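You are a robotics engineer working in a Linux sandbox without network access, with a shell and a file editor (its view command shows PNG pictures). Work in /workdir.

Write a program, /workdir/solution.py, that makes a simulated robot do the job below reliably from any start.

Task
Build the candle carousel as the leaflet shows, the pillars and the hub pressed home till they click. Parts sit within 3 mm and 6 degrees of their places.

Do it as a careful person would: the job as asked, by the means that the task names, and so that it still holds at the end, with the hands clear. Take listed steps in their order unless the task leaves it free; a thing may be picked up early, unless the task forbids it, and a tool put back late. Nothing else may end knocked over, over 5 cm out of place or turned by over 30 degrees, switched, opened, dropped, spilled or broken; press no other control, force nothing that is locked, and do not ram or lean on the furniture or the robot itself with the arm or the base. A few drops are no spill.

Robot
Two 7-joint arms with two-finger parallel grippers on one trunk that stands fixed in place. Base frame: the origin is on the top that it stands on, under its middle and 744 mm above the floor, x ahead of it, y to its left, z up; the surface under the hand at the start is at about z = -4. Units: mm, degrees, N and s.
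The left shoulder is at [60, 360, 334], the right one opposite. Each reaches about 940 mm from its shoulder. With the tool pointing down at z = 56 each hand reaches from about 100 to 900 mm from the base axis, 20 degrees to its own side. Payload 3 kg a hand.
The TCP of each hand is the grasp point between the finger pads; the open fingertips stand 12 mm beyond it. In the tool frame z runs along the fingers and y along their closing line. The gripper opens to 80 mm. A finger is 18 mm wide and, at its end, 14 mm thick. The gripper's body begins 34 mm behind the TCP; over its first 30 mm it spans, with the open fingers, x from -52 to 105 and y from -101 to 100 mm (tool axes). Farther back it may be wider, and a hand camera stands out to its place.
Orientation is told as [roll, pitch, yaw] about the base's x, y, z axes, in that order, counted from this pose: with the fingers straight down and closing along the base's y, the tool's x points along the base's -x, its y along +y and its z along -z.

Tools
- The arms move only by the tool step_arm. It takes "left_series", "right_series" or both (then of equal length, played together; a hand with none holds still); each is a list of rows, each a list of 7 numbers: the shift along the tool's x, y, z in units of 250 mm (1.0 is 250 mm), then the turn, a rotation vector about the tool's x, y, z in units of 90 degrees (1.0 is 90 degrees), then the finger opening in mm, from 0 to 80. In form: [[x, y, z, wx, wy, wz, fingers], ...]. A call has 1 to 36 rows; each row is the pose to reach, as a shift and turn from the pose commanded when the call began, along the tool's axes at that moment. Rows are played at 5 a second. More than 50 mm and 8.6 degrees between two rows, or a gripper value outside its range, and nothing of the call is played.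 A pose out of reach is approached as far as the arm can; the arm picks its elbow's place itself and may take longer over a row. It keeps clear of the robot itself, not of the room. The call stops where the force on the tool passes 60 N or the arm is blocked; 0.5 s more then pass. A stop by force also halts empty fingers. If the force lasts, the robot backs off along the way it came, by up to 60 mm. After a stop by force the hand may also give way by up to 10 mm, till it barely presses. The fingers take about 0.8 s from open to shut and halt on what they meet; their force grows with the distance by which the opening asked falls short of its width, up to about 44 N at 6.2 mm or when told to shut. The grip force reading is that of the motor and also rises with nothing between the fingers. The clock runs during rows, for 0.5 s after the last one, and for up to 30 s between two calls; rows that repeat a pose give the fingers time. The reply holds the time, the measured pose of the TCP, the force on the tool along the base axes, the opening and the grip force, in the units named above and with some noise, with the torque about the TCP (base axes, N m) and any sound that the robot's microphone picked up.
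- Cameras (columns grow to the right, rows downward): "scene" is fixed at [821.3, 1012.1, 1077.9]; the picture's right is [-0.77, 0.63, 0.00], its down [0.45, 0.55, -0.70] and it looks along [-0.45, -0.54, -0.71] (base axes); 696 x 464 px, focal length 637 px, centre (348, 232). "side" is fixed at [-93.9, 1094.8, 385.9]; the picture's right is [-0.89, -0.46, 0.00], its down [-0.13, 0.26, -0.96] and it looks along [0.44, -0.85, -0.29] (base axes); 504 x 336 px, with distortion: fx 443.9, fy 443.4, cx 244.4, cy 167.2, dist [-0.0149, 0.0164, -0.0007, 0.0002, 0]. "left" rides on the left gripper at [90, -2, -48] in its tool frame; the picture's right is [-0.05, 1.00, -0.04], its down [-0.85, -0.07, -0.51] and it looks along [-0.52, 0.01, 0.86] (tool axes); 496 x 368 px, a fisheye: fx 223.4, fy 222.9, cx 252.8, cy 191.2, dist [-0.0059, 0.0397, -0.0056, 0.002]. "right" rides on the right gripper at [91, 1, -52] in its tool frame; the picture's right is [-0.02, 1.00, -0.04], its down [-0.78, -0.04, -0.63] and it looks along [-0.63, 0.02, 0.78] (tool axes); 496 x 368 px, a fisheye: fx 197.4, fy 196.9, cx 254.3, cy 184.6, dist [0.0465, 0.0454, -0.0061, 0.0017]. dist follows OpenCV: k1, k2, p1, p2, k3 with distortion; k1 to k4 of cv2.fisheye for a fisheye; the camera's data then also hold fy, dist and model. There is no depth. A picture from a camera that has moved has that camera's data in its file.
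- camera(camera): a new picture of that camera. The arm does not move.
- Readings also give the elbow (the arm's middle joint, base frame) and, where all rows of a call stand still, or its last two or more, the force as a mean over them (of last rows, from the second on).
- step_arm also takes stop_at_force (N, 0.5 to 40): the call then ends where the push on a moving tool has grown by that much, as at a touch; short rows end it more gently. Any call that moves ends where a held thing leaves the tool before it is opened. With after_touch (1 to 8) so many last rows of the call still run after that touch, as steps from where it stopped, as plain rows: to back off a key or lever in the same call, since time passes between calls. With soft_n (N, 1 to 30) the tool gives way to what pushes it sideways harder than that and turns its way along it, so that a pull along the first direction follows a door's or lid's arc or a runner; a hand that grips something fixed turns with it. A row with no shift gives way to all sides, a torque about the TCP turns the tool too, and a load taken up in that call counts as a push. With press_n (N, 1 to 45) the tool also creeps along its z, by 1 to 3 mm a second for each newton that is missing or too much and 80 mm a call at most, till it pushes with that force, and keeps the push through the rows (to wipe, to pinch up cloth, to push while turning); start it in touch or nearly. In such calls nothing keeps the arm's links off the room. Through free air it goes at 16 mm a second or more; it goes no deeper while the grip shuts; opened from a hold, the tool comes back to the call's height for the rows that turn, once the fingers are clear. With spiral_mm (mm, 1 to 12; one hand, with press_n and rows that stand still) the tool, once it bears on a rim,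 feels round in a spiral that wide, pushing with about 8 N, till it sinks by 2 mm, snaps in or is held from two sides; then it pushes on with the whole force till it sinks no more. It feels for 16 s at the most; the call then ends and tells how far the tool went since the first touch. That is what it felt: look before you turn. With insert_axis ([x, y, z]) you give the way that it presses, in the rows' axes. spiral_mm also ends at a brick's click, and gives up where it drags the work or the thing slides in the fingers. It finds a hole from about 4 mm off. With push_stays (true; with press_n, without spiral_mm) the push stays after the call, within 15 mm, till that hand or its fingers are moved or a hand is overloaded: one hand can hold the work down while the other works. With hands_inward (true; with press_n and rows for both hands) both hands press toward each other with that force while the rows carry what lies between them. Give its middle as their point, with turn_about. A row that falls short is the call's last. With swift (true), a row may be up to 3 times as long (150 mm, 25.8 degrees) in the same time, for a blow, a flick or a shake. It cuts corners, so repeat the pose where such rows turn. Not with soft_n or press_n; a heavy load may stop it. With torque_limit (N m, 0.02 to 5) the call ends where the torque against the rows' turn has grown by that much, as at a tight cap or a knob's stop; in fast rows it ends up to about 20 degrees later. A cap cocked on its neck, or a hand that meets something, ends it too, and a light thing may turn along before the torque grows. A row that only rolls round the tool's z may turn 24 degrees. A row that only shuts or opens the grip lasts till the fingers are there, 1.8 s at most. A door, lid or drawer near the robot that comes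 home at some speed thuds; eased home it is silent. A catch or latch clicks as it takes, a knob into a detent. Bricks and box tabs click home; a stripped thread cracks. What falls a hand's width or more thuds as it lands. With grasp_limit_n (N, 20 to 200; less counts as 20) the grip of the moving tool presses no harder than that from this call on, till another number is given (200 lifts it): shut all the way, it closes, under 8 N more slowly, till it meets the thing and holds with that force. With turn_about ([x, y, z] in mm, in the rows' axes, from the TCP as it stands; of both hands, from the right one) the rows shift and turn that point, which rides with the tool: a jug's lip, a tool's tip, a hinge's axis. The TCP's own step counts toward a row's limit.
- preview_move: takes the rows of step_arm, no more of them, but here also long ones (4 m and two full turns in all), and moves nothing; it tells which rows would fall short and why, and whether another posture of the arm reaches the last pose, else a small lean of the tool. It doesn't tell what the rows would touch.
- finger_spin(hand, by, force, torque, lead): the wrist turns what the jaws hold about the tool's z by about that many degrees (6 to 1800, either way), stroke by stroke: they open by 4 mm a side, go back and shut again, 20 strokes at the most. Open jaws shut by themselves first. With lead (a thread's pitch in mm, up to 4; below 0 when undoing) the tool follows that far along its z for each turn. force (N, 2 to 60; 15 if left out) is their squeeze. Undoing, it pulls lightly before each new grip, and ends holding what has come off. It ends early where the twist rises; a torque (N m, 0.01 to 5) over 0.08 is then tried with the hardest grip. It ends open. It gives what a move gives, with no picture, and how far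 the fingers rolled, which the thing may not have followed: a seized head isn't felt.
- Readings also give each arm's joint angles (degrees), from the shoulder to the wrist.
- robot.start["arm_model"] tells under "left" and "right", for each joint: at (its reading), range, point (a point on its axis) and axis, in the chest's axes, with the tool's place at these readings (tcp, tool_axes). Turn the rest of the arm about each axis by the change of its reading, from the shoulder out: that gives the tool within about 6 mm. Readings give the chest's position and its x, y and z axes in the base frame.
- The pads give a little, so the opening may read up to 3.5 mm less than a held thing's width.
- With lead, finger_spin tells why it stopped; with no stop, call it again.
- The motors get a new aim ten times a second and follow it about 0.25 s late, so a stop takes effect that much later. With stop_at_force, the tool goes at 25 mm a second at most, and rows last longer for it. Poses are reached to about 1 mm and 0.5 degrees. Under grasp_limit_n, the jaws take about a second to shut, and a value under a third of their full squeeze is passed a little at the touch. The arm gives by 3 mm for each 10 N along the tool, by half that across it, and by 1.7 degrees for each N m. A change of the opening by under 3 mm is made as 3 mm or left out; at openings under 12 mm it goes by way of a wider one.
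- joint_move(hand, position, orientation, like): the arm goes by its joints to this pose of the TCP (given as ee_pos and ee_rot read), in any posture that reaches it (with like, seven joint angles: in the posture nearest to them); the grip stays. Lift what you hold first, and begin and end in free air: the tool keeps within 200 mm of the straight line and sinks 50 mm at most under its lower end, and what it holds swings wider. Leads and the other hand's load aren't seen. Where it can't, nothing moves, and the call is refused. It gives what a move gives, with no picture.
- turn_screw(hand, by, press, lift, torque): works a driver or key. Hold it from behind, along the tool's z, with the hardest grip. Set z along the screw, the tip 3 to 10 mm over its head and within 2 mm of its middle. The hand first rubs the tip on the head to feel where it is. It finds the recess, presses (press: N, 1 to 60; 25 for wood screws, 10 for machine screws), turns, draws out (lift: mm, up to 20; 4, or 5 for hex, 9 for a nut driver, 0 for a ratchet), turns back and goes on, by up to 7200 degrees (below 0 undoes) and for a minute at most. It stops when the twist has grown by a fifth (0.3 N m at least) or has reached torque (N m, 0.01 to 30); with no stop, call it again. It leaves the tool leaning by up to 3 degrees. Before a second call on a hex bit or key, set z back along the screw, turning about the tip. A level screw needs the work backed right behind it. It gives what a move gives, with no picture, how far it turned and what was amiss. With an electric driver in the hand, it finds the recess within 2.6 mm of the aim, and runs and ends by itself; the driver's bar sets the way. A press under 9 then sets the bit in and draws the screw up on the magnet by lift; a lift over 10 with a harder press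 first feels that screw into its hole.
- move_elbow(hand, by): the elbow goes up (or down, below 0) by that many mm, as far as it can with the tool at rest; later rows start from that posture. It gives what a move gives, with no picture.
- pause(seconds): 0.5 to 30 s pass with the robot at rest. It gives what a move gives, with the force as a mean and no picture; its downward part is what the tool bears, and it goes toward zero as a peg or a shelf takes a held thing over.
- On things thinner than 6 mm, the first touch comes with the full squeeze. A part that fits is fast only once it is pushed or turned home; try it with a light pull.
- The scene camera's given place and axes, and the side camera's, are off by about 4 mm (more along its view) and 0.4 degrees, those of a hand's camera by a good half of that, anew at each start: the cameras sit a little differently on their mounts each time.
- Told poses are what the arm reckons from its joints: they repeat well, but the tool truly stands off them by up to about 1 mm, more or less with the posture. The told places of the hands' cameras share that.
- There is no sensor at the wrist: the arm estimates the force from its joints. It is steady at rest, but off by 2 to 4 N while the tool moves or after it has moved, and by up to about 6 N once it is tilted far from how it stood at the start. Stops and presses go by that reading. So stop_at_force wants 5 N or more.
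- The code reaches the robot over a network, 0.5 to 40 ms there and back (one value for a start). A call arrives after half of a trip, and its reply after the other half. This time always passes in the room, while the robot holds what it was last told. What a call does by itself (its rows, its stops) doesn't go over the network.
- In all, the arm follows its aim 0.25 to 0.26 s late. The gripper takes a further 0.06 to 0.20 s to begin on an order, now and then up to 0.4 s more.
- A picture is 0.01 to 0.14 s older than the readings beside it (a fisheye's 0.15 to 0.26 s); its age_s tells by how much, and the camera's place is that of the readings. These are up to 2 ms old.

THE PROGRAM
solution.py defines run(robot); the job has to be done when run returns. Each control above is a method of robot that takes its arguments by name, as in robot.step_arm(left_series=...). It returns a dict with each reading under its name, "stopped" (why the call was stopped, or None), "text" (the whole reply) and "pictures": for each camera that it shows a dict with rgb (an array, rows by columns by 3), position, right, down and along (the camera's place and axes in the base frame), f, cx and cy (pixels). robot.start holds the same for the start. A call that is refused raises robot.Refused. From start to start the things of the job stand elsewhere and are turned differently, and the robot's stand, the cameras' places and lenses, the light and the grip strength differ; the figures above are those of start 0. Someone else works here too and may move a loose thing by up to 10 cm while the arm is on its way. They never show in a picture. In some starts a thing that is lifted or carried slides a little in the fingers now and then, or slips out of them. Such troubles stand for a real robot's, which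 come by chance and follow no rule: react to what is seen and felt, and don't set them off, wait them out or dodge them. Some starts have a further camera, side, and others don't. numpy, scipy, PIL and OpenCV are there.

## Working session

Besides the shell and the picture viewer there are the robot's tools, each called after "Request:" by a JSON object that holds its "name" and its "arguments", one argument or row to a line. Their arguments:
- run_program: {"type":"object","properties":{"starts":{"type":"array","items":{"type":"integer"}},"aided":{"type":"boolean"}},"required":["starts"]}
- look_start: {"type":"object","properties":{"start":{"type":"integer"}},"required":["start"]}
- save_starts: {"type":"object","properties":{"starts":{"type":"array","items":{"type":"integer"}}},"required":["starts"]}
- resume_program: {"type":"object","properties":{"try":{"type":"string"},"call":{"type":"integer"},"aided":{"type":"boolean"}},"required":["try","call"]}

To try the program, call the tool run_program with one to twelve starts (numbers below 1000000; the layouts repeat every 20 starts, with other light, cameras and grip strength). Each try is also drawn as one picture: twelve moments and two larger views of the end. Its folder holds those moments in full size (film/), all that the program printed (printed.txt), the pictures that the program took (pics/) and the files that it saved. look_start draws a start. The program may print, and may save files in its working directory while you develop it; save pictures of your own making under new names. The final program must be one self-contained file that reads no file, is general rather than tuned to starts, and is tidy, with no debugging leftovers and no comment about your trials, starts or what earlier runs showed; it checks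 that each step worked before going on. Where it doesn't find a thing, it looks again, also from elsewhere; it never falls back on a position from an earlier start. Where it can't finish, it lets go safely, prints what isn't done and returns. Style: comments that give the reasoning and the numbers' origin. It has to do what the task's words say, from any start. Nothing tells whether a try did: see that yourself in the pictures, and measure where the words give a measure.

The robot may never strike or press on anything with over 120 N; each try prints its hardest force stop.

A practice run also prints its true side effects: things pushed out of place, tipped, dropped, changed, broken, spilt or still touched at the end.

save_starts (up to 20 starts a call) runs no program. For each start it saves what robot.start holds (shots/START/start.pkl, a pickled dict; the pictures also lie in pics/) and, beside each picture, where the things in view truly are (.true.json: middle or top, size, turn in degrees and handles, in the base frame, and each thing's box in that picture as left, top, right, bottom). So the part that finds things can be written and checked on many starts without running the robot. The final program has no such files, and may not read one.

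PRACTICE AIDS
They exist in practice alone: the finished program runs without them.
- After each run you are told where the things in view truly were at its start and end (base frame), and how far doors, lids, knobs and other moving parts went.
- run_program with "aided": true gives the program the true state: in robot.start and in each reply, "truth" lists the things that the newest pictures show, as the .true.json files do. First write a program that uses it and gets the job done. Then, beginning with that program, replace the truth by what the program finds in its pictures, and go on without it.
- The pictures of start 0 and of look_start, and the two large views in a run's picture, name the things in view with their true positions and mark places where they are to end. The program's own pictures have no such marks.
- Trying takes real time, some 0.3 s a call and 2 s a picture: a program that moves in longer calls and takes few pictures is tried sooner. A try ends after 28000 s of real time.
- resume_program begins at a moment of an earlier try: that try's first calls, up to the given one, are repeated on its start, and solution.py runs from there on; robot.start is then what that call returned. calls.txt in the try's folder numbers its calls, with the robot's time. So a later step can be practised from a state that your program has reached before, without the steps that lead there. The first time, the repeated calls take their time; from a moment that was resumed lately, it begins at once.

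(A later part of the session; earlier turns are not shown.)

View /workdir/v/a.png

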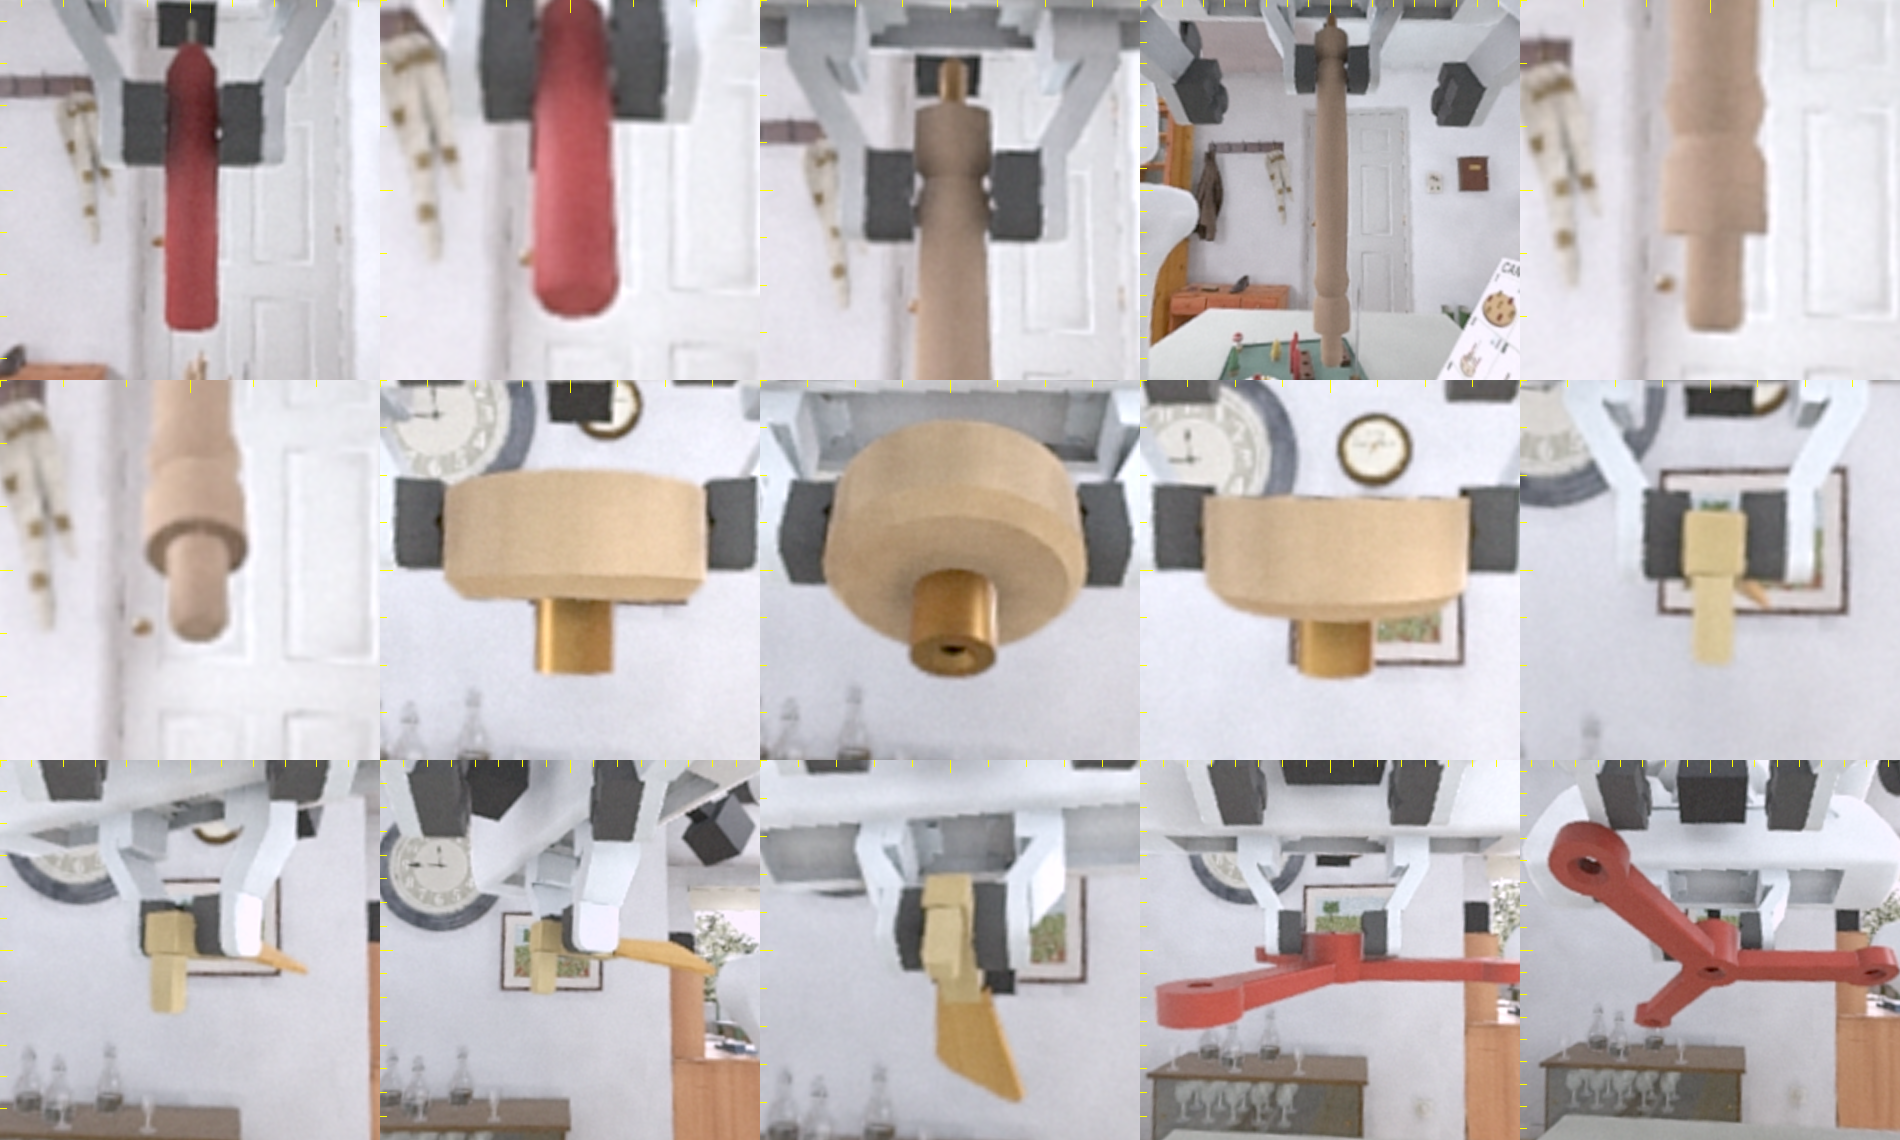

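```bash
cd /workdir/dev && python - <<'EOF'
s=open('lab.py').read()
s=s.replace("        key=p['f'],p['cx']\n","        key=p['f'],p['cx']; Th=p.get('holder',T); wh=p.get('hw',w); T=p.get('tool',T); w=p.get('w',w)\n").replace("V[tag].raw=p['rgb']","V[tag].raw=p['rgb']; V[tag].holder=Th; V[tag].hw=wh; V[tag].tag=tag")
open('lab.py','w').write(s)
EOF
cat >> bundle.py <<'EOF'
def fitdims(fn,dims,DS,keys=None,reaches=(4,3,2.5,2,2),prior=.3):
    "DS: dict(vs,G,doubt,sc,others,[about]) ; pose in world, or in hand if D['hand']"
    keys=keys or list(dims); d0=dict(dims)
    for D in DS:
        D['doubt']=np.maximum(vec(*D['doubt']),1e-4); D.setdefault('x',np.zeros(6)); D.setdefault('about',pose(D['G'][:3,3]))
    def place(D,x,v):
        T=nudged(D['G'],x*D['doubt'],D['about']); return v.holder@T if D.get('hand') else T
    for it,reach in enumerate((7,5)+tuple(reaches)):
        blocks=[]; MK={}
        for D in DS:
            mk=MK.setdefault(D['sc'],cached(lambda d,sc=D['sc']:Shape(fn(d),sc))); x=D['x']; L=[];Jd=[]
            for v in D['vs']:
                T=place(D,x,v); l=Outline(v,mk(dims),T,[(finger_shape(v.hw),v.holder)]+D.get('others',[]))
                if not len(l.points): continue
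                l.find_edges(T,reach); L.append(l); Jd.append(djac(l,T,dpoints(l,T,mk,dims,keys,2.5)) if it>1 else np.zeros((len(l.points),len(keys))))
            D['L']=L
            if not L: blocks.append((np.zeros(1),np.zeros(1),np.zeros((1,6)),np.zeros((1,len(keys))),x)); D['ag']=0; continue
            mis=lambda x:np.concatenate([l.misses(place(D,x,l.view)) for l in L])
            tr=np.concatenate([l.trust for l in L]); x=D['x']=least_misses(mis,tr,x,reach)
            r=mis(x); Jx=np.array([(mis(x+.01*e)-r)/.01 for e in np.eye(6)]).T
            blocks.append((r,tr/(1+(r/(reach/2.5))**2)**2*.7,Jx,np.vstack(Jd),x)); D['ag']=(np.minimum(tr/.3,1)*(abs(r)<1.2)).mean()
        dd,dx,sd=schur(blocks,len(keys),prior)
        for k,d in zip(keys,dd): dims[k]+=float(np.clip(d,-2,2))
        for D,d in zip(DS,dx): D['x']=D['x']+d
    print(', '.join(f'{k}={dims[k]:.1f}({s:.1f})' for k,s in zip(keys,sd))); print('agree',np.array([D['ag'] for D in DS]))
    for D in DS: D['items']=[(l,place(D,D['x'],l.view)) for l in D['L']]
def run5():
    V=loadrun('../runs/005_start4/log.pkl'); t=truth(V['tray'],'carousel base')
    for tag in ('wooden bell_hover','tray'):
        v=V[tag]; find_pads(v.camera,[v]); calibrate(v.camera,[v],Shape(base_solids(),.93),upright((349,-104,-3),-54),.002)
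    return V
EOF
cat > t9.py <<'EOF'
from bundle import *
V5=run5(); R={s:calrun(s) for s in (0,1,3,7,8,12)}
P=lambda d,n,p='':[(d[f'{p}r{i}'],d[f'{p}z{i}']) for i in range(n)]
def dd(prof,p=''): return {k:float(v) for i,(r,z) in enumerate(prof) for k,v in ((f'{p}r{i}',r),(f'{p}z{i}',z))}
foot=lambda d:rod('wood',d['fr'],0,16)
M={'wooden bell':(lambda d:foot(d)+turned('yellow',P(d,5))+rod('yellow',2.3,45,50),{**dd([(14,16),(10,24),(9,32),(7.5,40),(3.5,46)]),'fr':11.},(303,300),22),
'toadstool':(lambda d:foot(d)+rod('white',d['sr'],16,32)+turned('red',P(d,3))+turned('white',P(d,4)[2:])+turned('red',P(d,6)[3:]),{**dd([(7,31),(14,33),(13,39),(11.5,41.5),(7,46),(1,48)]),'fr':11.,'sr':6.},(314,224),30),
'fir tree':(lambda d:foot(d)+turned('green',P(d,6)),{**dd([(13.5,16.5),(8.5,30),(11,31),(6,43),(7.5,44),(.5,62)]),'fr':11.},(362,276),28)}
ims=[]
for n,(fn,d,xy,dz) in M.items():
    G=upright((*xy,2)); DS=[dict(vs=[V5[n+'_hover'],V5[n+'_at']],G=G,doubt=(1,1,.4,0,0,0),sc=.93)]
    Hh=inverse(V5[n+'_at'].tool)@G
    for k in ('_held','_show0','_show1'): DS.append(dict(vs=[V5[n+k]],G=Hh,doubt=(1.5,1.5,1.5,3,3,0),sc=.93,hand=1,about=np.eye(4)))
    for s,(V,sc,B) in R.items():
        vs=[V[f'left_tray{i}'] for i in range(3)]; t=sum([truth(v,n) for v in vs],[])
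        if t: DS.append(dict(vs=vs,G=tpose(t[0]),doubt=(1,1,.4,0,0,0),sc=sc))
    fitdims(fn,d,DS)
    for D in DS[:3]: ims+=[overlay(l.view,[(l,T)],380) for l,T in D['items']]
    ims.append(overlay(DS[4]['items'][1][0].view,DS[4]['items'][1:2],380))
save(ims,'../v/a.png',5)
EOF
rm ../v/a.png; time python t9.py
```

```text
r0=14.1(0.1), z0=13.7(0.4), r1=9.8(0.6), z1=25.8(1.6), r2=9.6(0.2), z2=32.8(1.2), r3=8.4(0.3), z3=39.1(0.8), r4=3.9(1.0), z4=46.6(1.4), fr=10.9(0.2)
agree [0.88 0.87 0.58 0.55 0.24 0.91 0.21 0.84 0.96 0.48]
r0=7.0(1.8), z0=31.0(1.8), r1=14.0(0.2), z1=33.7(0.5), r2=13.3(0.1), z2=40.3(0.3), r3=11.9(0.1), z3=42.7(0.3), r4=7.6(1.0), z4=47.8(1.1), r5=1.0(1.8), z5=48.0(1.8), fr=10.9(0.1), sr=7.6(0.2)
agree [0.91 0.91 0.58 0.7  0.74 0.79 0.62 0.6  0.63 0.26]
r0=13.9(0.1), z0=13.6(0.5), r1=6.8(1.3), z1=30.3(1.8), r2=11.4(0.2), z2=29.1(0.7), r3=5.9(0.7), z3=43.7(1.7), r4=7.9(0.2), z4=44.7(0.7), r5=1.4(0.3), z5=62.0(0.7), fr=11.0(0.2)
agree [0.98 1.   0.53 0.69 0.21 0.56 0.89 0.75 0.5  0.91]
real	0m13.531s
user	0m13.127s
sys	0m0.635s
```

View /workdir/v/a.png

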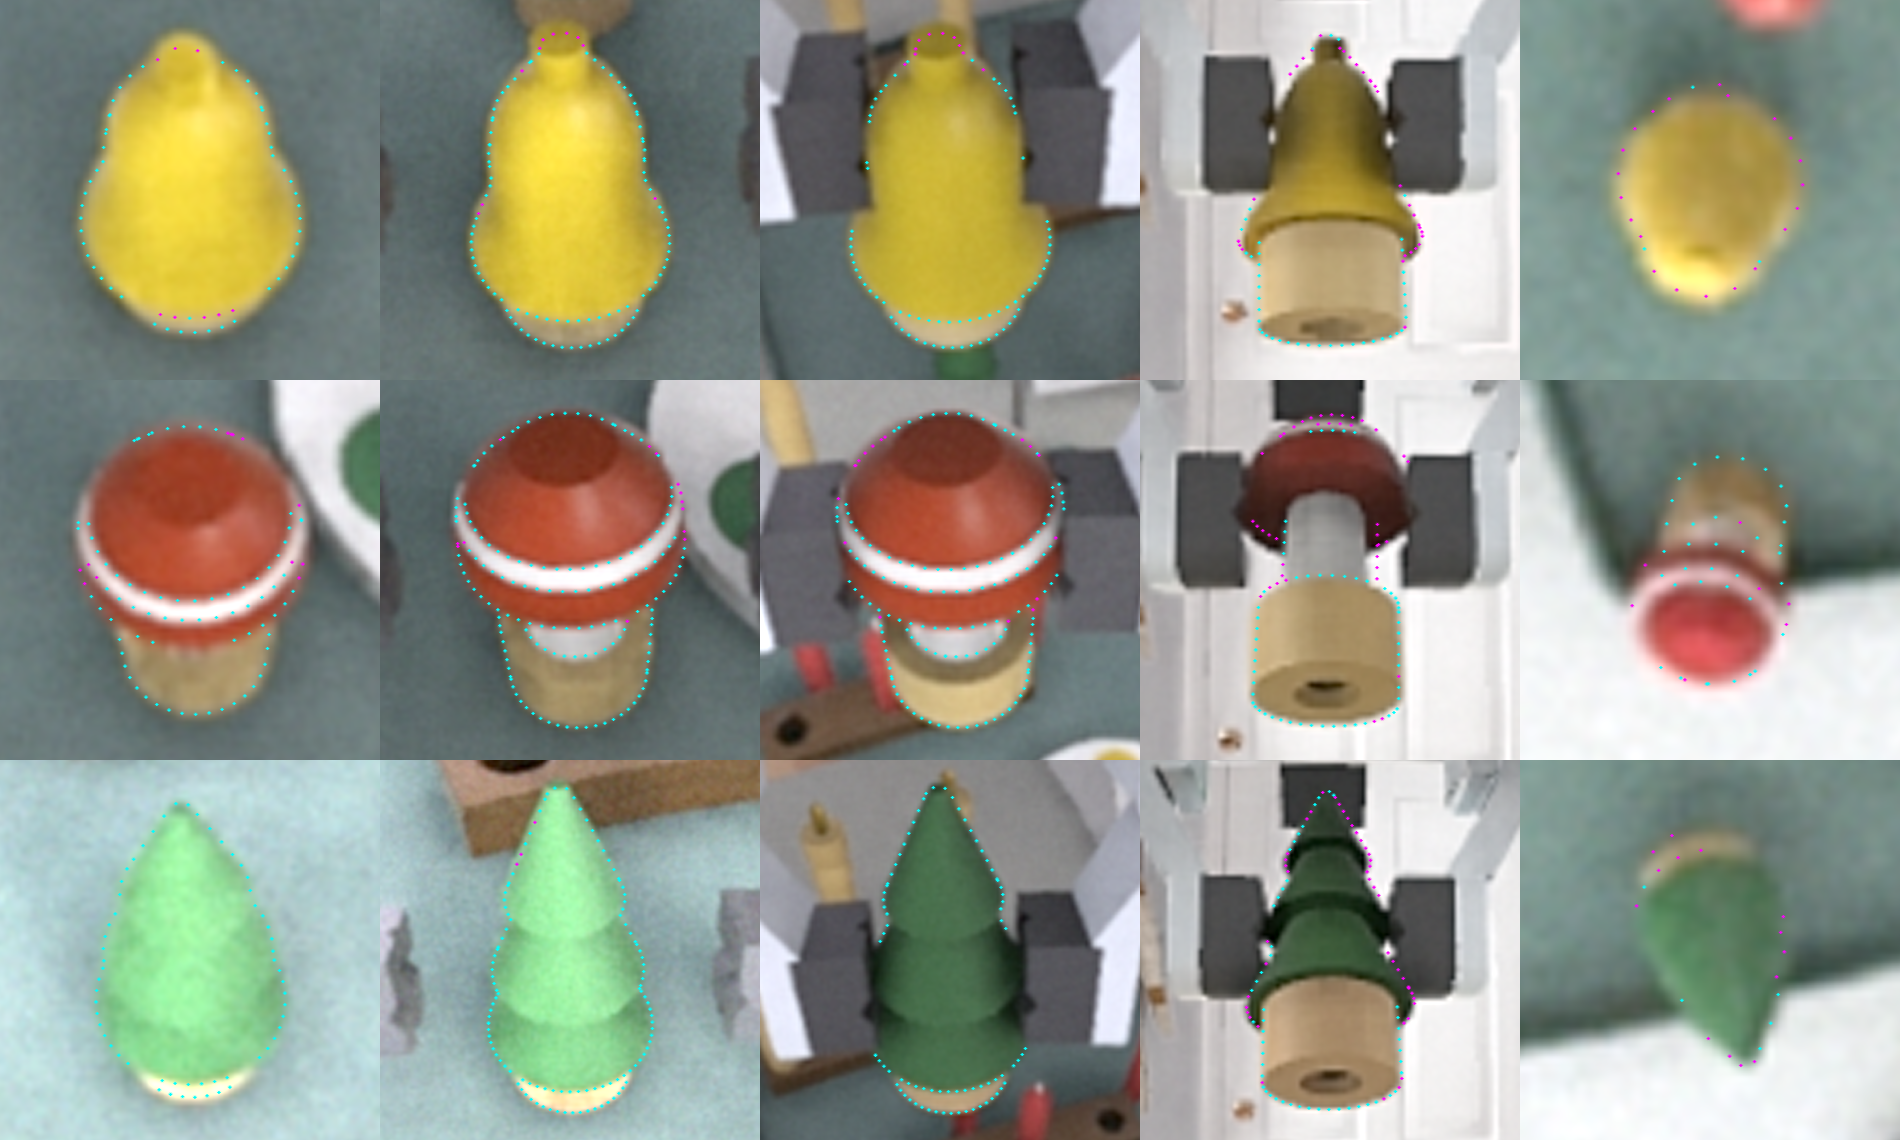

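```bash
cd /workdir/dev && cat > t10.py <<'EOF'
from bundle import *
import lab
lab.PAINT_TABLE[:-1,2:]*=1.4
V5=run5(); R={s:calrun(s) for s in (0,1,3,7,8,12)}; V7,sc7,_=calrun(100)
P=lambda d,n,p='':[(d[f'{p}r{i}'],d[f'{p}z{i}']) for i in range(n)]
def dd(prof,p=''): return {k:float(v) for i,(r,z) in enumerate(prof) for k,v in ((f'{p}r{i}',r),(f'{p}z{i}',z))}
ims=[]
def show(DS,idx):
    for i,j in idx: ims.append(overlay(DS[i]['items'][j][0].view,DS[i]['items'][j:j+1],380))
def held(V,n,G,sc,d=(1.5,1.5,1.5,3,3,0)):
    Hh=inverse(V[n+'_at'].tool)@G
    return [dict(vs=[v],G=Hh,doubt=d,sc=sc,hand=1,about=np.eye(4)) for k,v in V.items() if k.startswith(n) and ('held' in k or 'show' in k)]
def trays(n,h='left',i=0,d=(1,1,.4,0,0,0)):
    out=[]
    for s,(V,sc,B) in R.items():
        vs=[V[f'{h}_tray{i}'] for i in range(3)]; t=sum([truth(v,n) for v in vs],[])
        if t: out.append(dict(vs=vs,G=tpose(t[i]),doubt=d,sc=sc))
    return out
w=sys.argv[1:]
if 'disc' in w:
    def disc(d):
        s=rod('white',52,0,d['h'])+rod('red',d['sr'],d['h'],d['sh'])
        for p,a in (('red',30),('yellow',150),('green',270)):
            at=polar(d['ring'],a); s+=rod(p,d['spot'],d['h'],d['h']+.2,at)+rod('brass',d['pr'],d['h'],d['ph'],at)
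        return s
    G=upright((329,153,2),-173); DS=[dict(vs=[V5['disc_hover'],V5['disc_at']],G=G,doubt=(1,1,.4,0,0,2),sc=.93)]+held(V5,'disc',G,.93,(1.5,1.5,1.5,3,3,3))+trays('carousel disc',d=(1,1,.4,0,0,2))
    fitdims(disc,dict(h=6.5,sr=9,sh=34,ring=33,spot=11,pr=2.5,ph=16),DS); show(DS,[(0,0),(0,1),(1,0),(2,0),(5,0)])
if 'candle' in w:
    G=upright((351,491,1)); DS=[dict(vs=[V7['candle_hover'],V7['candle_at']],G=G,doubt=(1,1,.4,0,0,0),sc=sc7)]+held(V7,'candle',G,sc7)
    fitdims(lambda d:turned('red',P(d,4)),dd([(5.8,0),(7,1.5),(7,66),(2.5,72)]),DS,['r0','r1','r2','z2','r3','z3']); show(DS,[(0,0),(1,0)])
if 'pillar' in w:
    G=upright((472.6,496,1)); DS=[dict(vs=[V7['pillar_hover'],V7['pillar_at']],G=G,doubt=(1,1,.4,0,0,0),sc=sc7)]+held(V7,'pillar',G,sc7)
    d={**dd([(8.7,17),(8.7,28),(7.2,33),(8.2,39),(7.5,47),(7.9,95),(7.9,146),(7,151),(8.6,156),(8.6,166.5)]),'pr':4.9,'br':2.8,'bh':178}
    fitdims(lambda d:rod('wood',d['pr'],0,d['z0'])+turned('wood',P(d,10))+rod('brass',d['br'],d['z9'],d['bh']),d,DS); show(DS,[(0,0),(1,0),(3,0)])
if 'hub' in w:
    def hub(d):
        s=rod('brass',d['sr'],0,d['z0'])+turned('wood',[(d['r0'],d['z0']),(d['r'],d['z1']),(d['r'],d['h'])])
        for k in range(6): s+=box('dark',(d['ring']-d['a'],d['ring']+d['a']),(-d['a'],d['a']),(d['h']-1,d['h']+.1),upright((0,0,0),60*k))
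        return s
    G=upright((281.3,-110.3,1),24); DS=[dict(vs=[V7['hub_hover'],V7['hub_at']]+[R[0][0][f'right_tray{i}'] for i in range(3)],G=G,doubt=(1,1,.4,0,0,10),sc=sc7)]+held(V7,'hub',G,sc7,(1.5,1.5,1.5,3,3,10))
    fitdims(hub,dict(sr=8.6,z0=16,r0=25,r=29,z1=20,h=42,ring=20,a=4.5),DS); show(DS,[(0,0),(0,1),(0,3),(1,0),(2,0)])
if 'vane' in w:
    def vane(d):
        s=box('wood',(-d['p'],d['p']),(-d['p'],d['p']),(0,d['z0']))+box('wood',(d['x0'],d['x1']),(-d['w'],d['w']),(d['z0'],d['z1']))
        F=pose((0,0,d['zc']),turn((d['pitch'],0,0)))
        return s+hull('orange',apply(F,[(x,k*y,t*d['t']) for x,y in ((d['b0'],d['w0']),(d['b1'],d['w1']),(d['b2'],d['w2']),(d['b3'],d['w3'])) for k in (-1,1) for t in (-1,1)]))
    def vp(c,yaw,z,sc): return pose(vec(*c[:2],z)-polar(44*sc,yaw),turn(UP*yaw)@turn((0,2,0)))
    G=vp((367,-238),-95,6,sc7); DS=[dict(vs=[V7['vane_hover'],V7['vane_at'],V7['hub_hover'],V7['crown_hover']]+[R[0][0][f'right_tray{i}'] for i in range(3)],G=G,doubt=(2,2,.4,.5,.5,1),sc=sc7)]+held(V7,'vane',G,sc7,(2,1.5,1.5,3,3,3))
    G=vp((354,-512),-105,7,.93); DS+=[dict(vs=[V5['vane_hover'],V5['vane_at'],V5['tray']],G=G,doubt=(2,2,.4,.5,.5,1),sc=.93)]+held(V5,'vane',G,.93,(2,1.5,1.5,3,3,3))
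    fitdims(vane,dict(p=3.8,z0=17,z1=29,x0=-5,x1=34,w=6,zc=23,pitch=35,t=1.5,b0=31,w0=10,b1=86,w1=20.5,b2=92,w2=19,b3=94,w3=15),DS); show(DS,[(0,0),(0,2),(1,0),(3,0),(5,0),(7,0),(8,0),(9,0),(10,0),(11,0)])
if 'crown' in w:
    def crown(d):
        s=rod('red',d['br'],0,d['bh'])
        for k in range(3): s+=rod('red',d['er'],0,d['eh'],polar(74,90+120*k))+box('red',(0,74),(-d['w'],d['w']),(d['a0'],d['a1']),upright((0,0,0),90+120*k))
        return s
    G=pose((411.8,-82.2,10),Rotation.from_matrix([[-.25,-.96,.12],[.96,-.26,-.06],[.09,.1,.99]]).as_matrix())
    DS=[dict(vs=[V7['crown_hover'],V7['crown_at'],V7['hub_hover']]+[R[0][0][f'right_tray{i}'] for i in range(3)],G=G,doubt=(3,3,4,3,3,3),sc=sc7)]+held(V7,'crown',G,sc7,(2,2,3,6,6,3))
    fitdims(crown,dict(br=13,bh=21,er=10,eh=10,w=6.5,a0=1,a1=9),DS); show(DS,[(0,0),(0,2),(1,0),(2,0),(3,0)]); print(DS[0]['items'][0][1])
if 'spindle' in w:
    sp=lambda d:turned('steel',[(1.5,0),(d['r'],2.5),(d['r'],d['t']),(d['tr'],d['t']),(d['tr'],215)])+rod('brass',7,d['c0'],d['c1'])
    G=upright((510,120,2)); DS=[dict(vs=[V5['spindle_hover'],V5['spindle_at']],G=G,doubt=(1,1,.4,3,3,0),sc=.93,about=pose((510,120,102)))]+held(V5,'spindle',G,.93,(3,3,1,2,2,0))
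    fitdims(sp,dict(r=3.2,t=200,tr=2.2,c0=24,c1=28),DS); show(DS,[(0,0),(0,1),(1,0),(2,0)]); ims.append(crop(V5['spindle_hover'],vec(510,120,190),20))
save(ims,'../v/a.png',5)
EOF
rm ../v/a.png; time python t10.py disc candle pillar hub spindle
```

```text
h=6.8(0.2), sr=8.6(0.1), sh=35.1(0.3), ring=35.0(0.1), spot=12.1(0.0), pr=2.5(0.1), ph=16.5(0.4)
agree [0.86 0.96 0.52 0.36 0.94 0.45 0.93 0.92 0.97 0.95]
r0=5.9(0.3), r1=6.8(0.1), r2=7.0(0.1), z2=65.9(0.4), r3=3.7(0.2), z3=72.2(0.4)
agree [0.99 0.99 0.99 0.88]
r0=8.9(0.2), z0=15.8(0.4), r1=9.0(0.2), z1=26.6(0.8), r2=7.1(0.4), z2=32.5(1.1), r3=8.9(0.2), z3=37.6(0.7), r4=7.7(0.1), z4=45.7(1.1), r5=8.6(0.1), z5=94.4(1.0), r6=7.4(0.2), z6=148.0(1.4), r7=7.6(0.5), z7=151.8(1.4), r8=8.9(0.2), z8=154.6(0.7), r9=8.9(0.2), z9=166.4(0.4), pr=4.8(0.2), br=2.8(0.1), bh=177.8(0.7)
agree [0.94 0.96 0.94 0.97 0.94 0.94]
sr=8.6(0.2), z0=15.6(0.1), r0=24.6(0.3), r=29.1(0.1), z1=20.4(0.3), h=39.6(0.2), ring=19.5(0.2), a=4.0(0.2)
agree [0.77 0.49 0.88 0.7  0.83]
r=2.9(0.1), t=201.6(1.6), tr=2.2(0.1), c0=26.8(0.6), c1=30.0(0.7)
agree [0.86 0.95 0.79 0.79]
real	0m10.516s
user	0m10.105s
sys	0m0.613s
```

View /workdir/v/a.png

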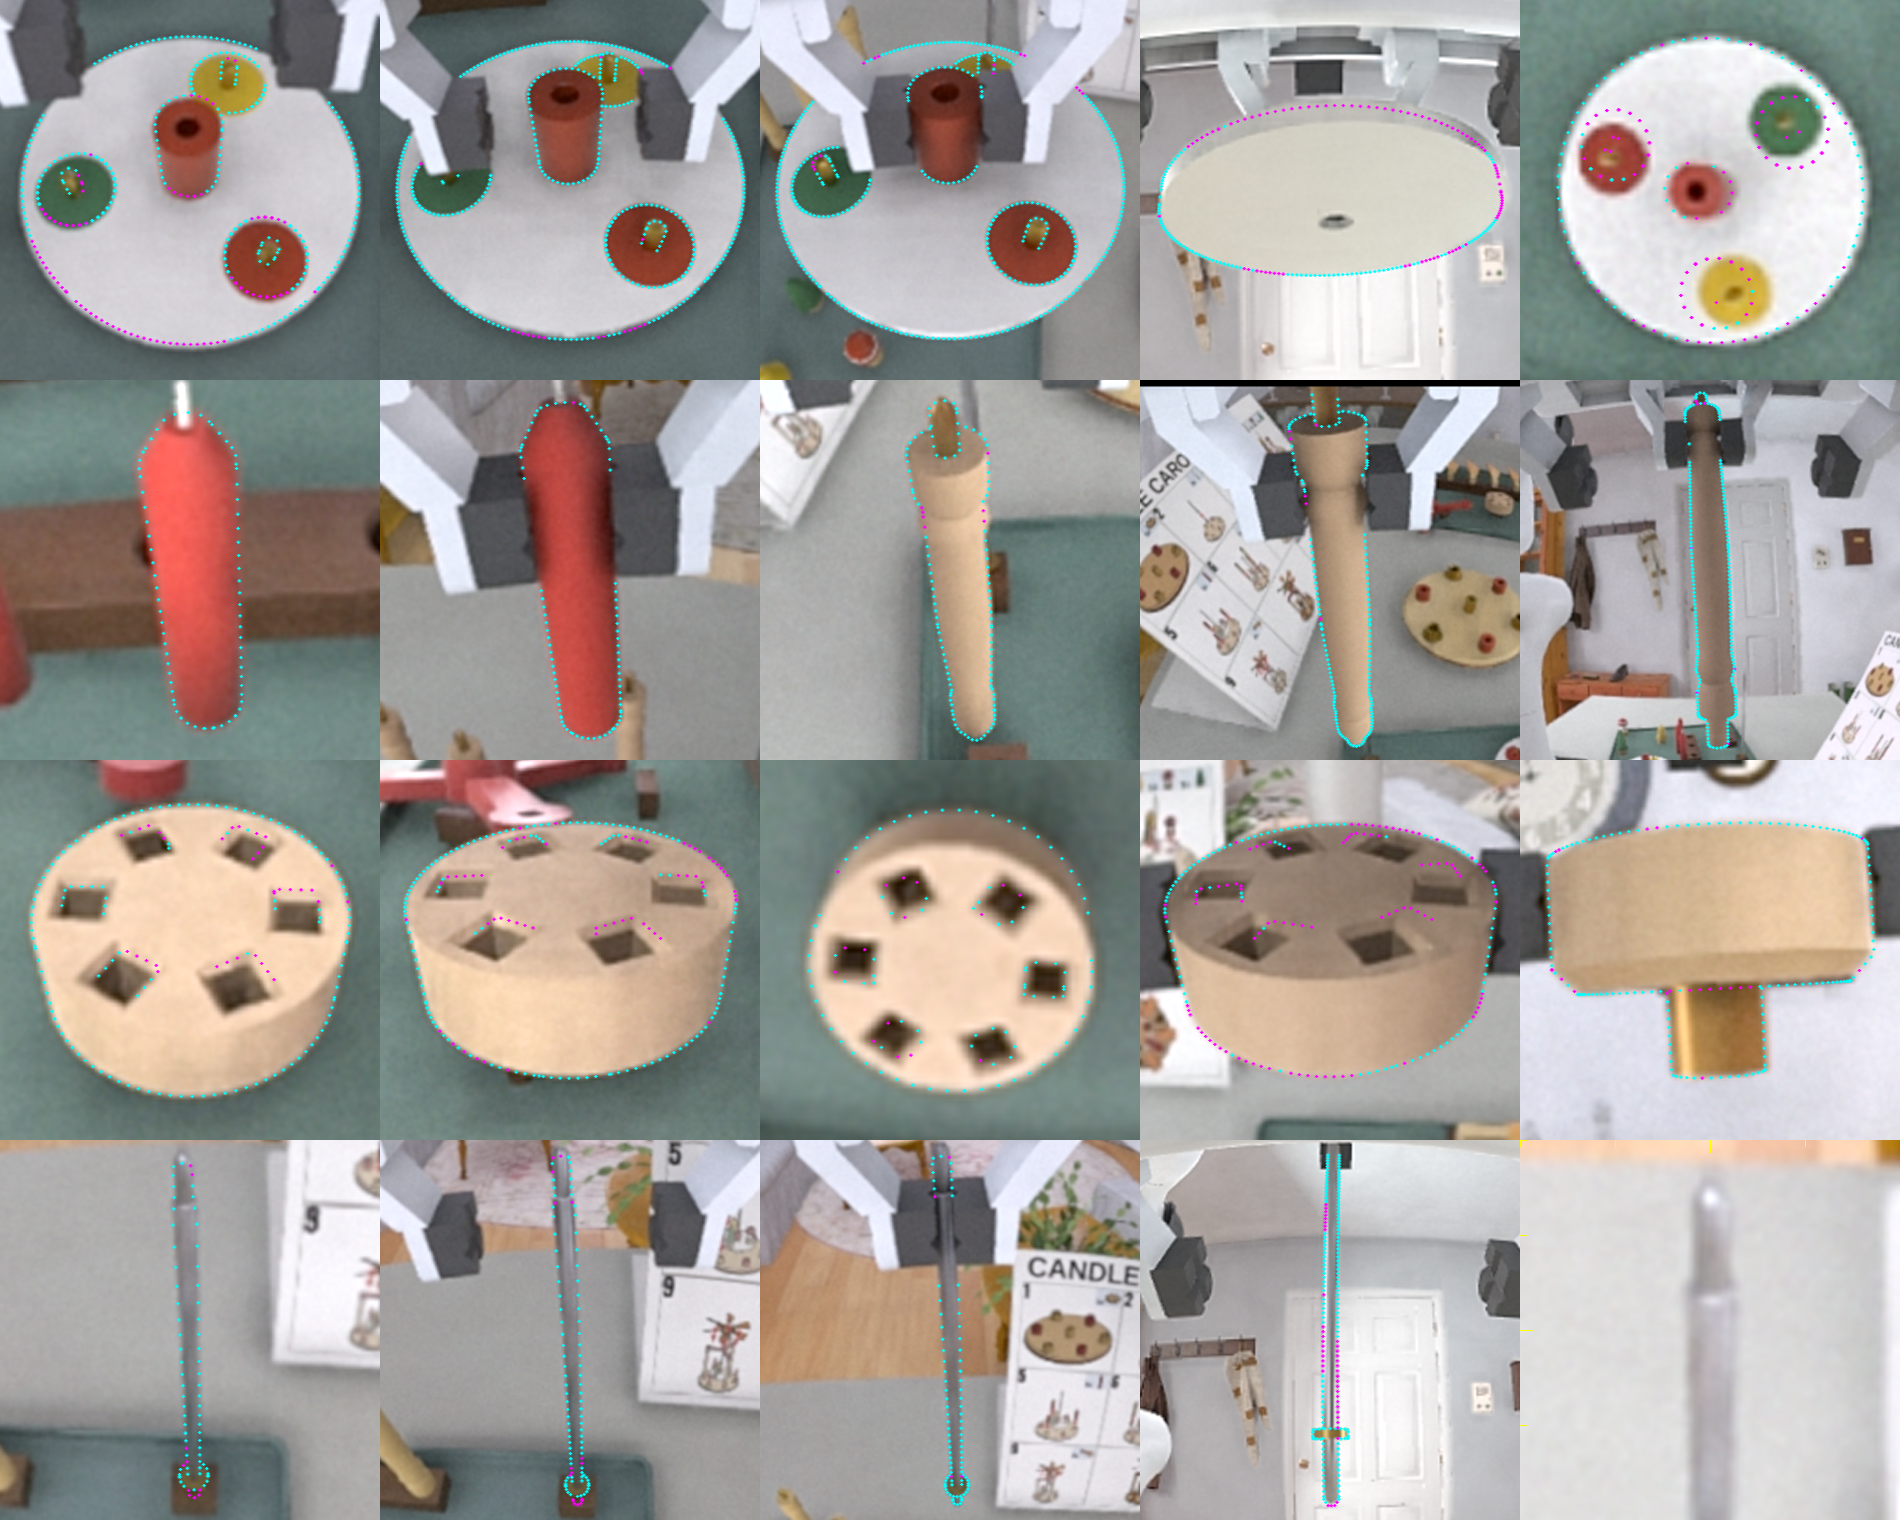

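```bash
cd /workdir/dev && sed -i "s/(d\['h'\]-1,d\['h'\]+.1)/(d['h'],d['h']+.1)/; s/h=42,ring=20,a=4.5/h=40,ring=20,a=5.2/" t10.py && rm ../v/a.png; time python t10.py hub vane crown
```

```text
sr=8.6(0.1), z0=16.1(0.2), r0=24.7(0.3), r=29.2(0.1), z1=21.0(0.2), h=39.0(0.2), ring=19.9(0.1), a=4.2(0.1)
agree [0.84 0.66 0.9  0.7  0.79]
p=4.1(0.1), z0=19.9(0.3), z1=32.9(0.3), x0=-5.3(0.3), x1=34.4(0.5), w=6.1(0.1), zc=27.3(0.3), pitch=31.3(0.6), t=0.8(0.2), b0=32.1(0.5), w0=9.3(0.1), b1=86.5(0.5), w1=19.9(0.2), b2=90.7(0.5), w2=18.3(0.3), b3=94.0(0.4), w3=13.8(0.3)
agree [0.88 0.95 0.63 0.7  0.64 0.81 0.6  0.44 0.63 0.59 0.24 0.8 ]
br=13.9(0.1), bh=20.9(0.2), er=11.2(0.1), eh=9.1(0.1), w=7.3(0.1), a0=0.3(0.1), a1=8.7(0.1)
agree [0.84 0.97 0.88 0.8  1.  ]
[[ -0.27  -0.96   0.13 411.89]
 [  0.96  -0.27  -0.02 -82.76]
 [  0.06   0.12   0.99  10.53]
 [  0.     0.     0.     1.  ]]
real	0m9.597s
user	0m9.234s
sys	0m0.592s
```

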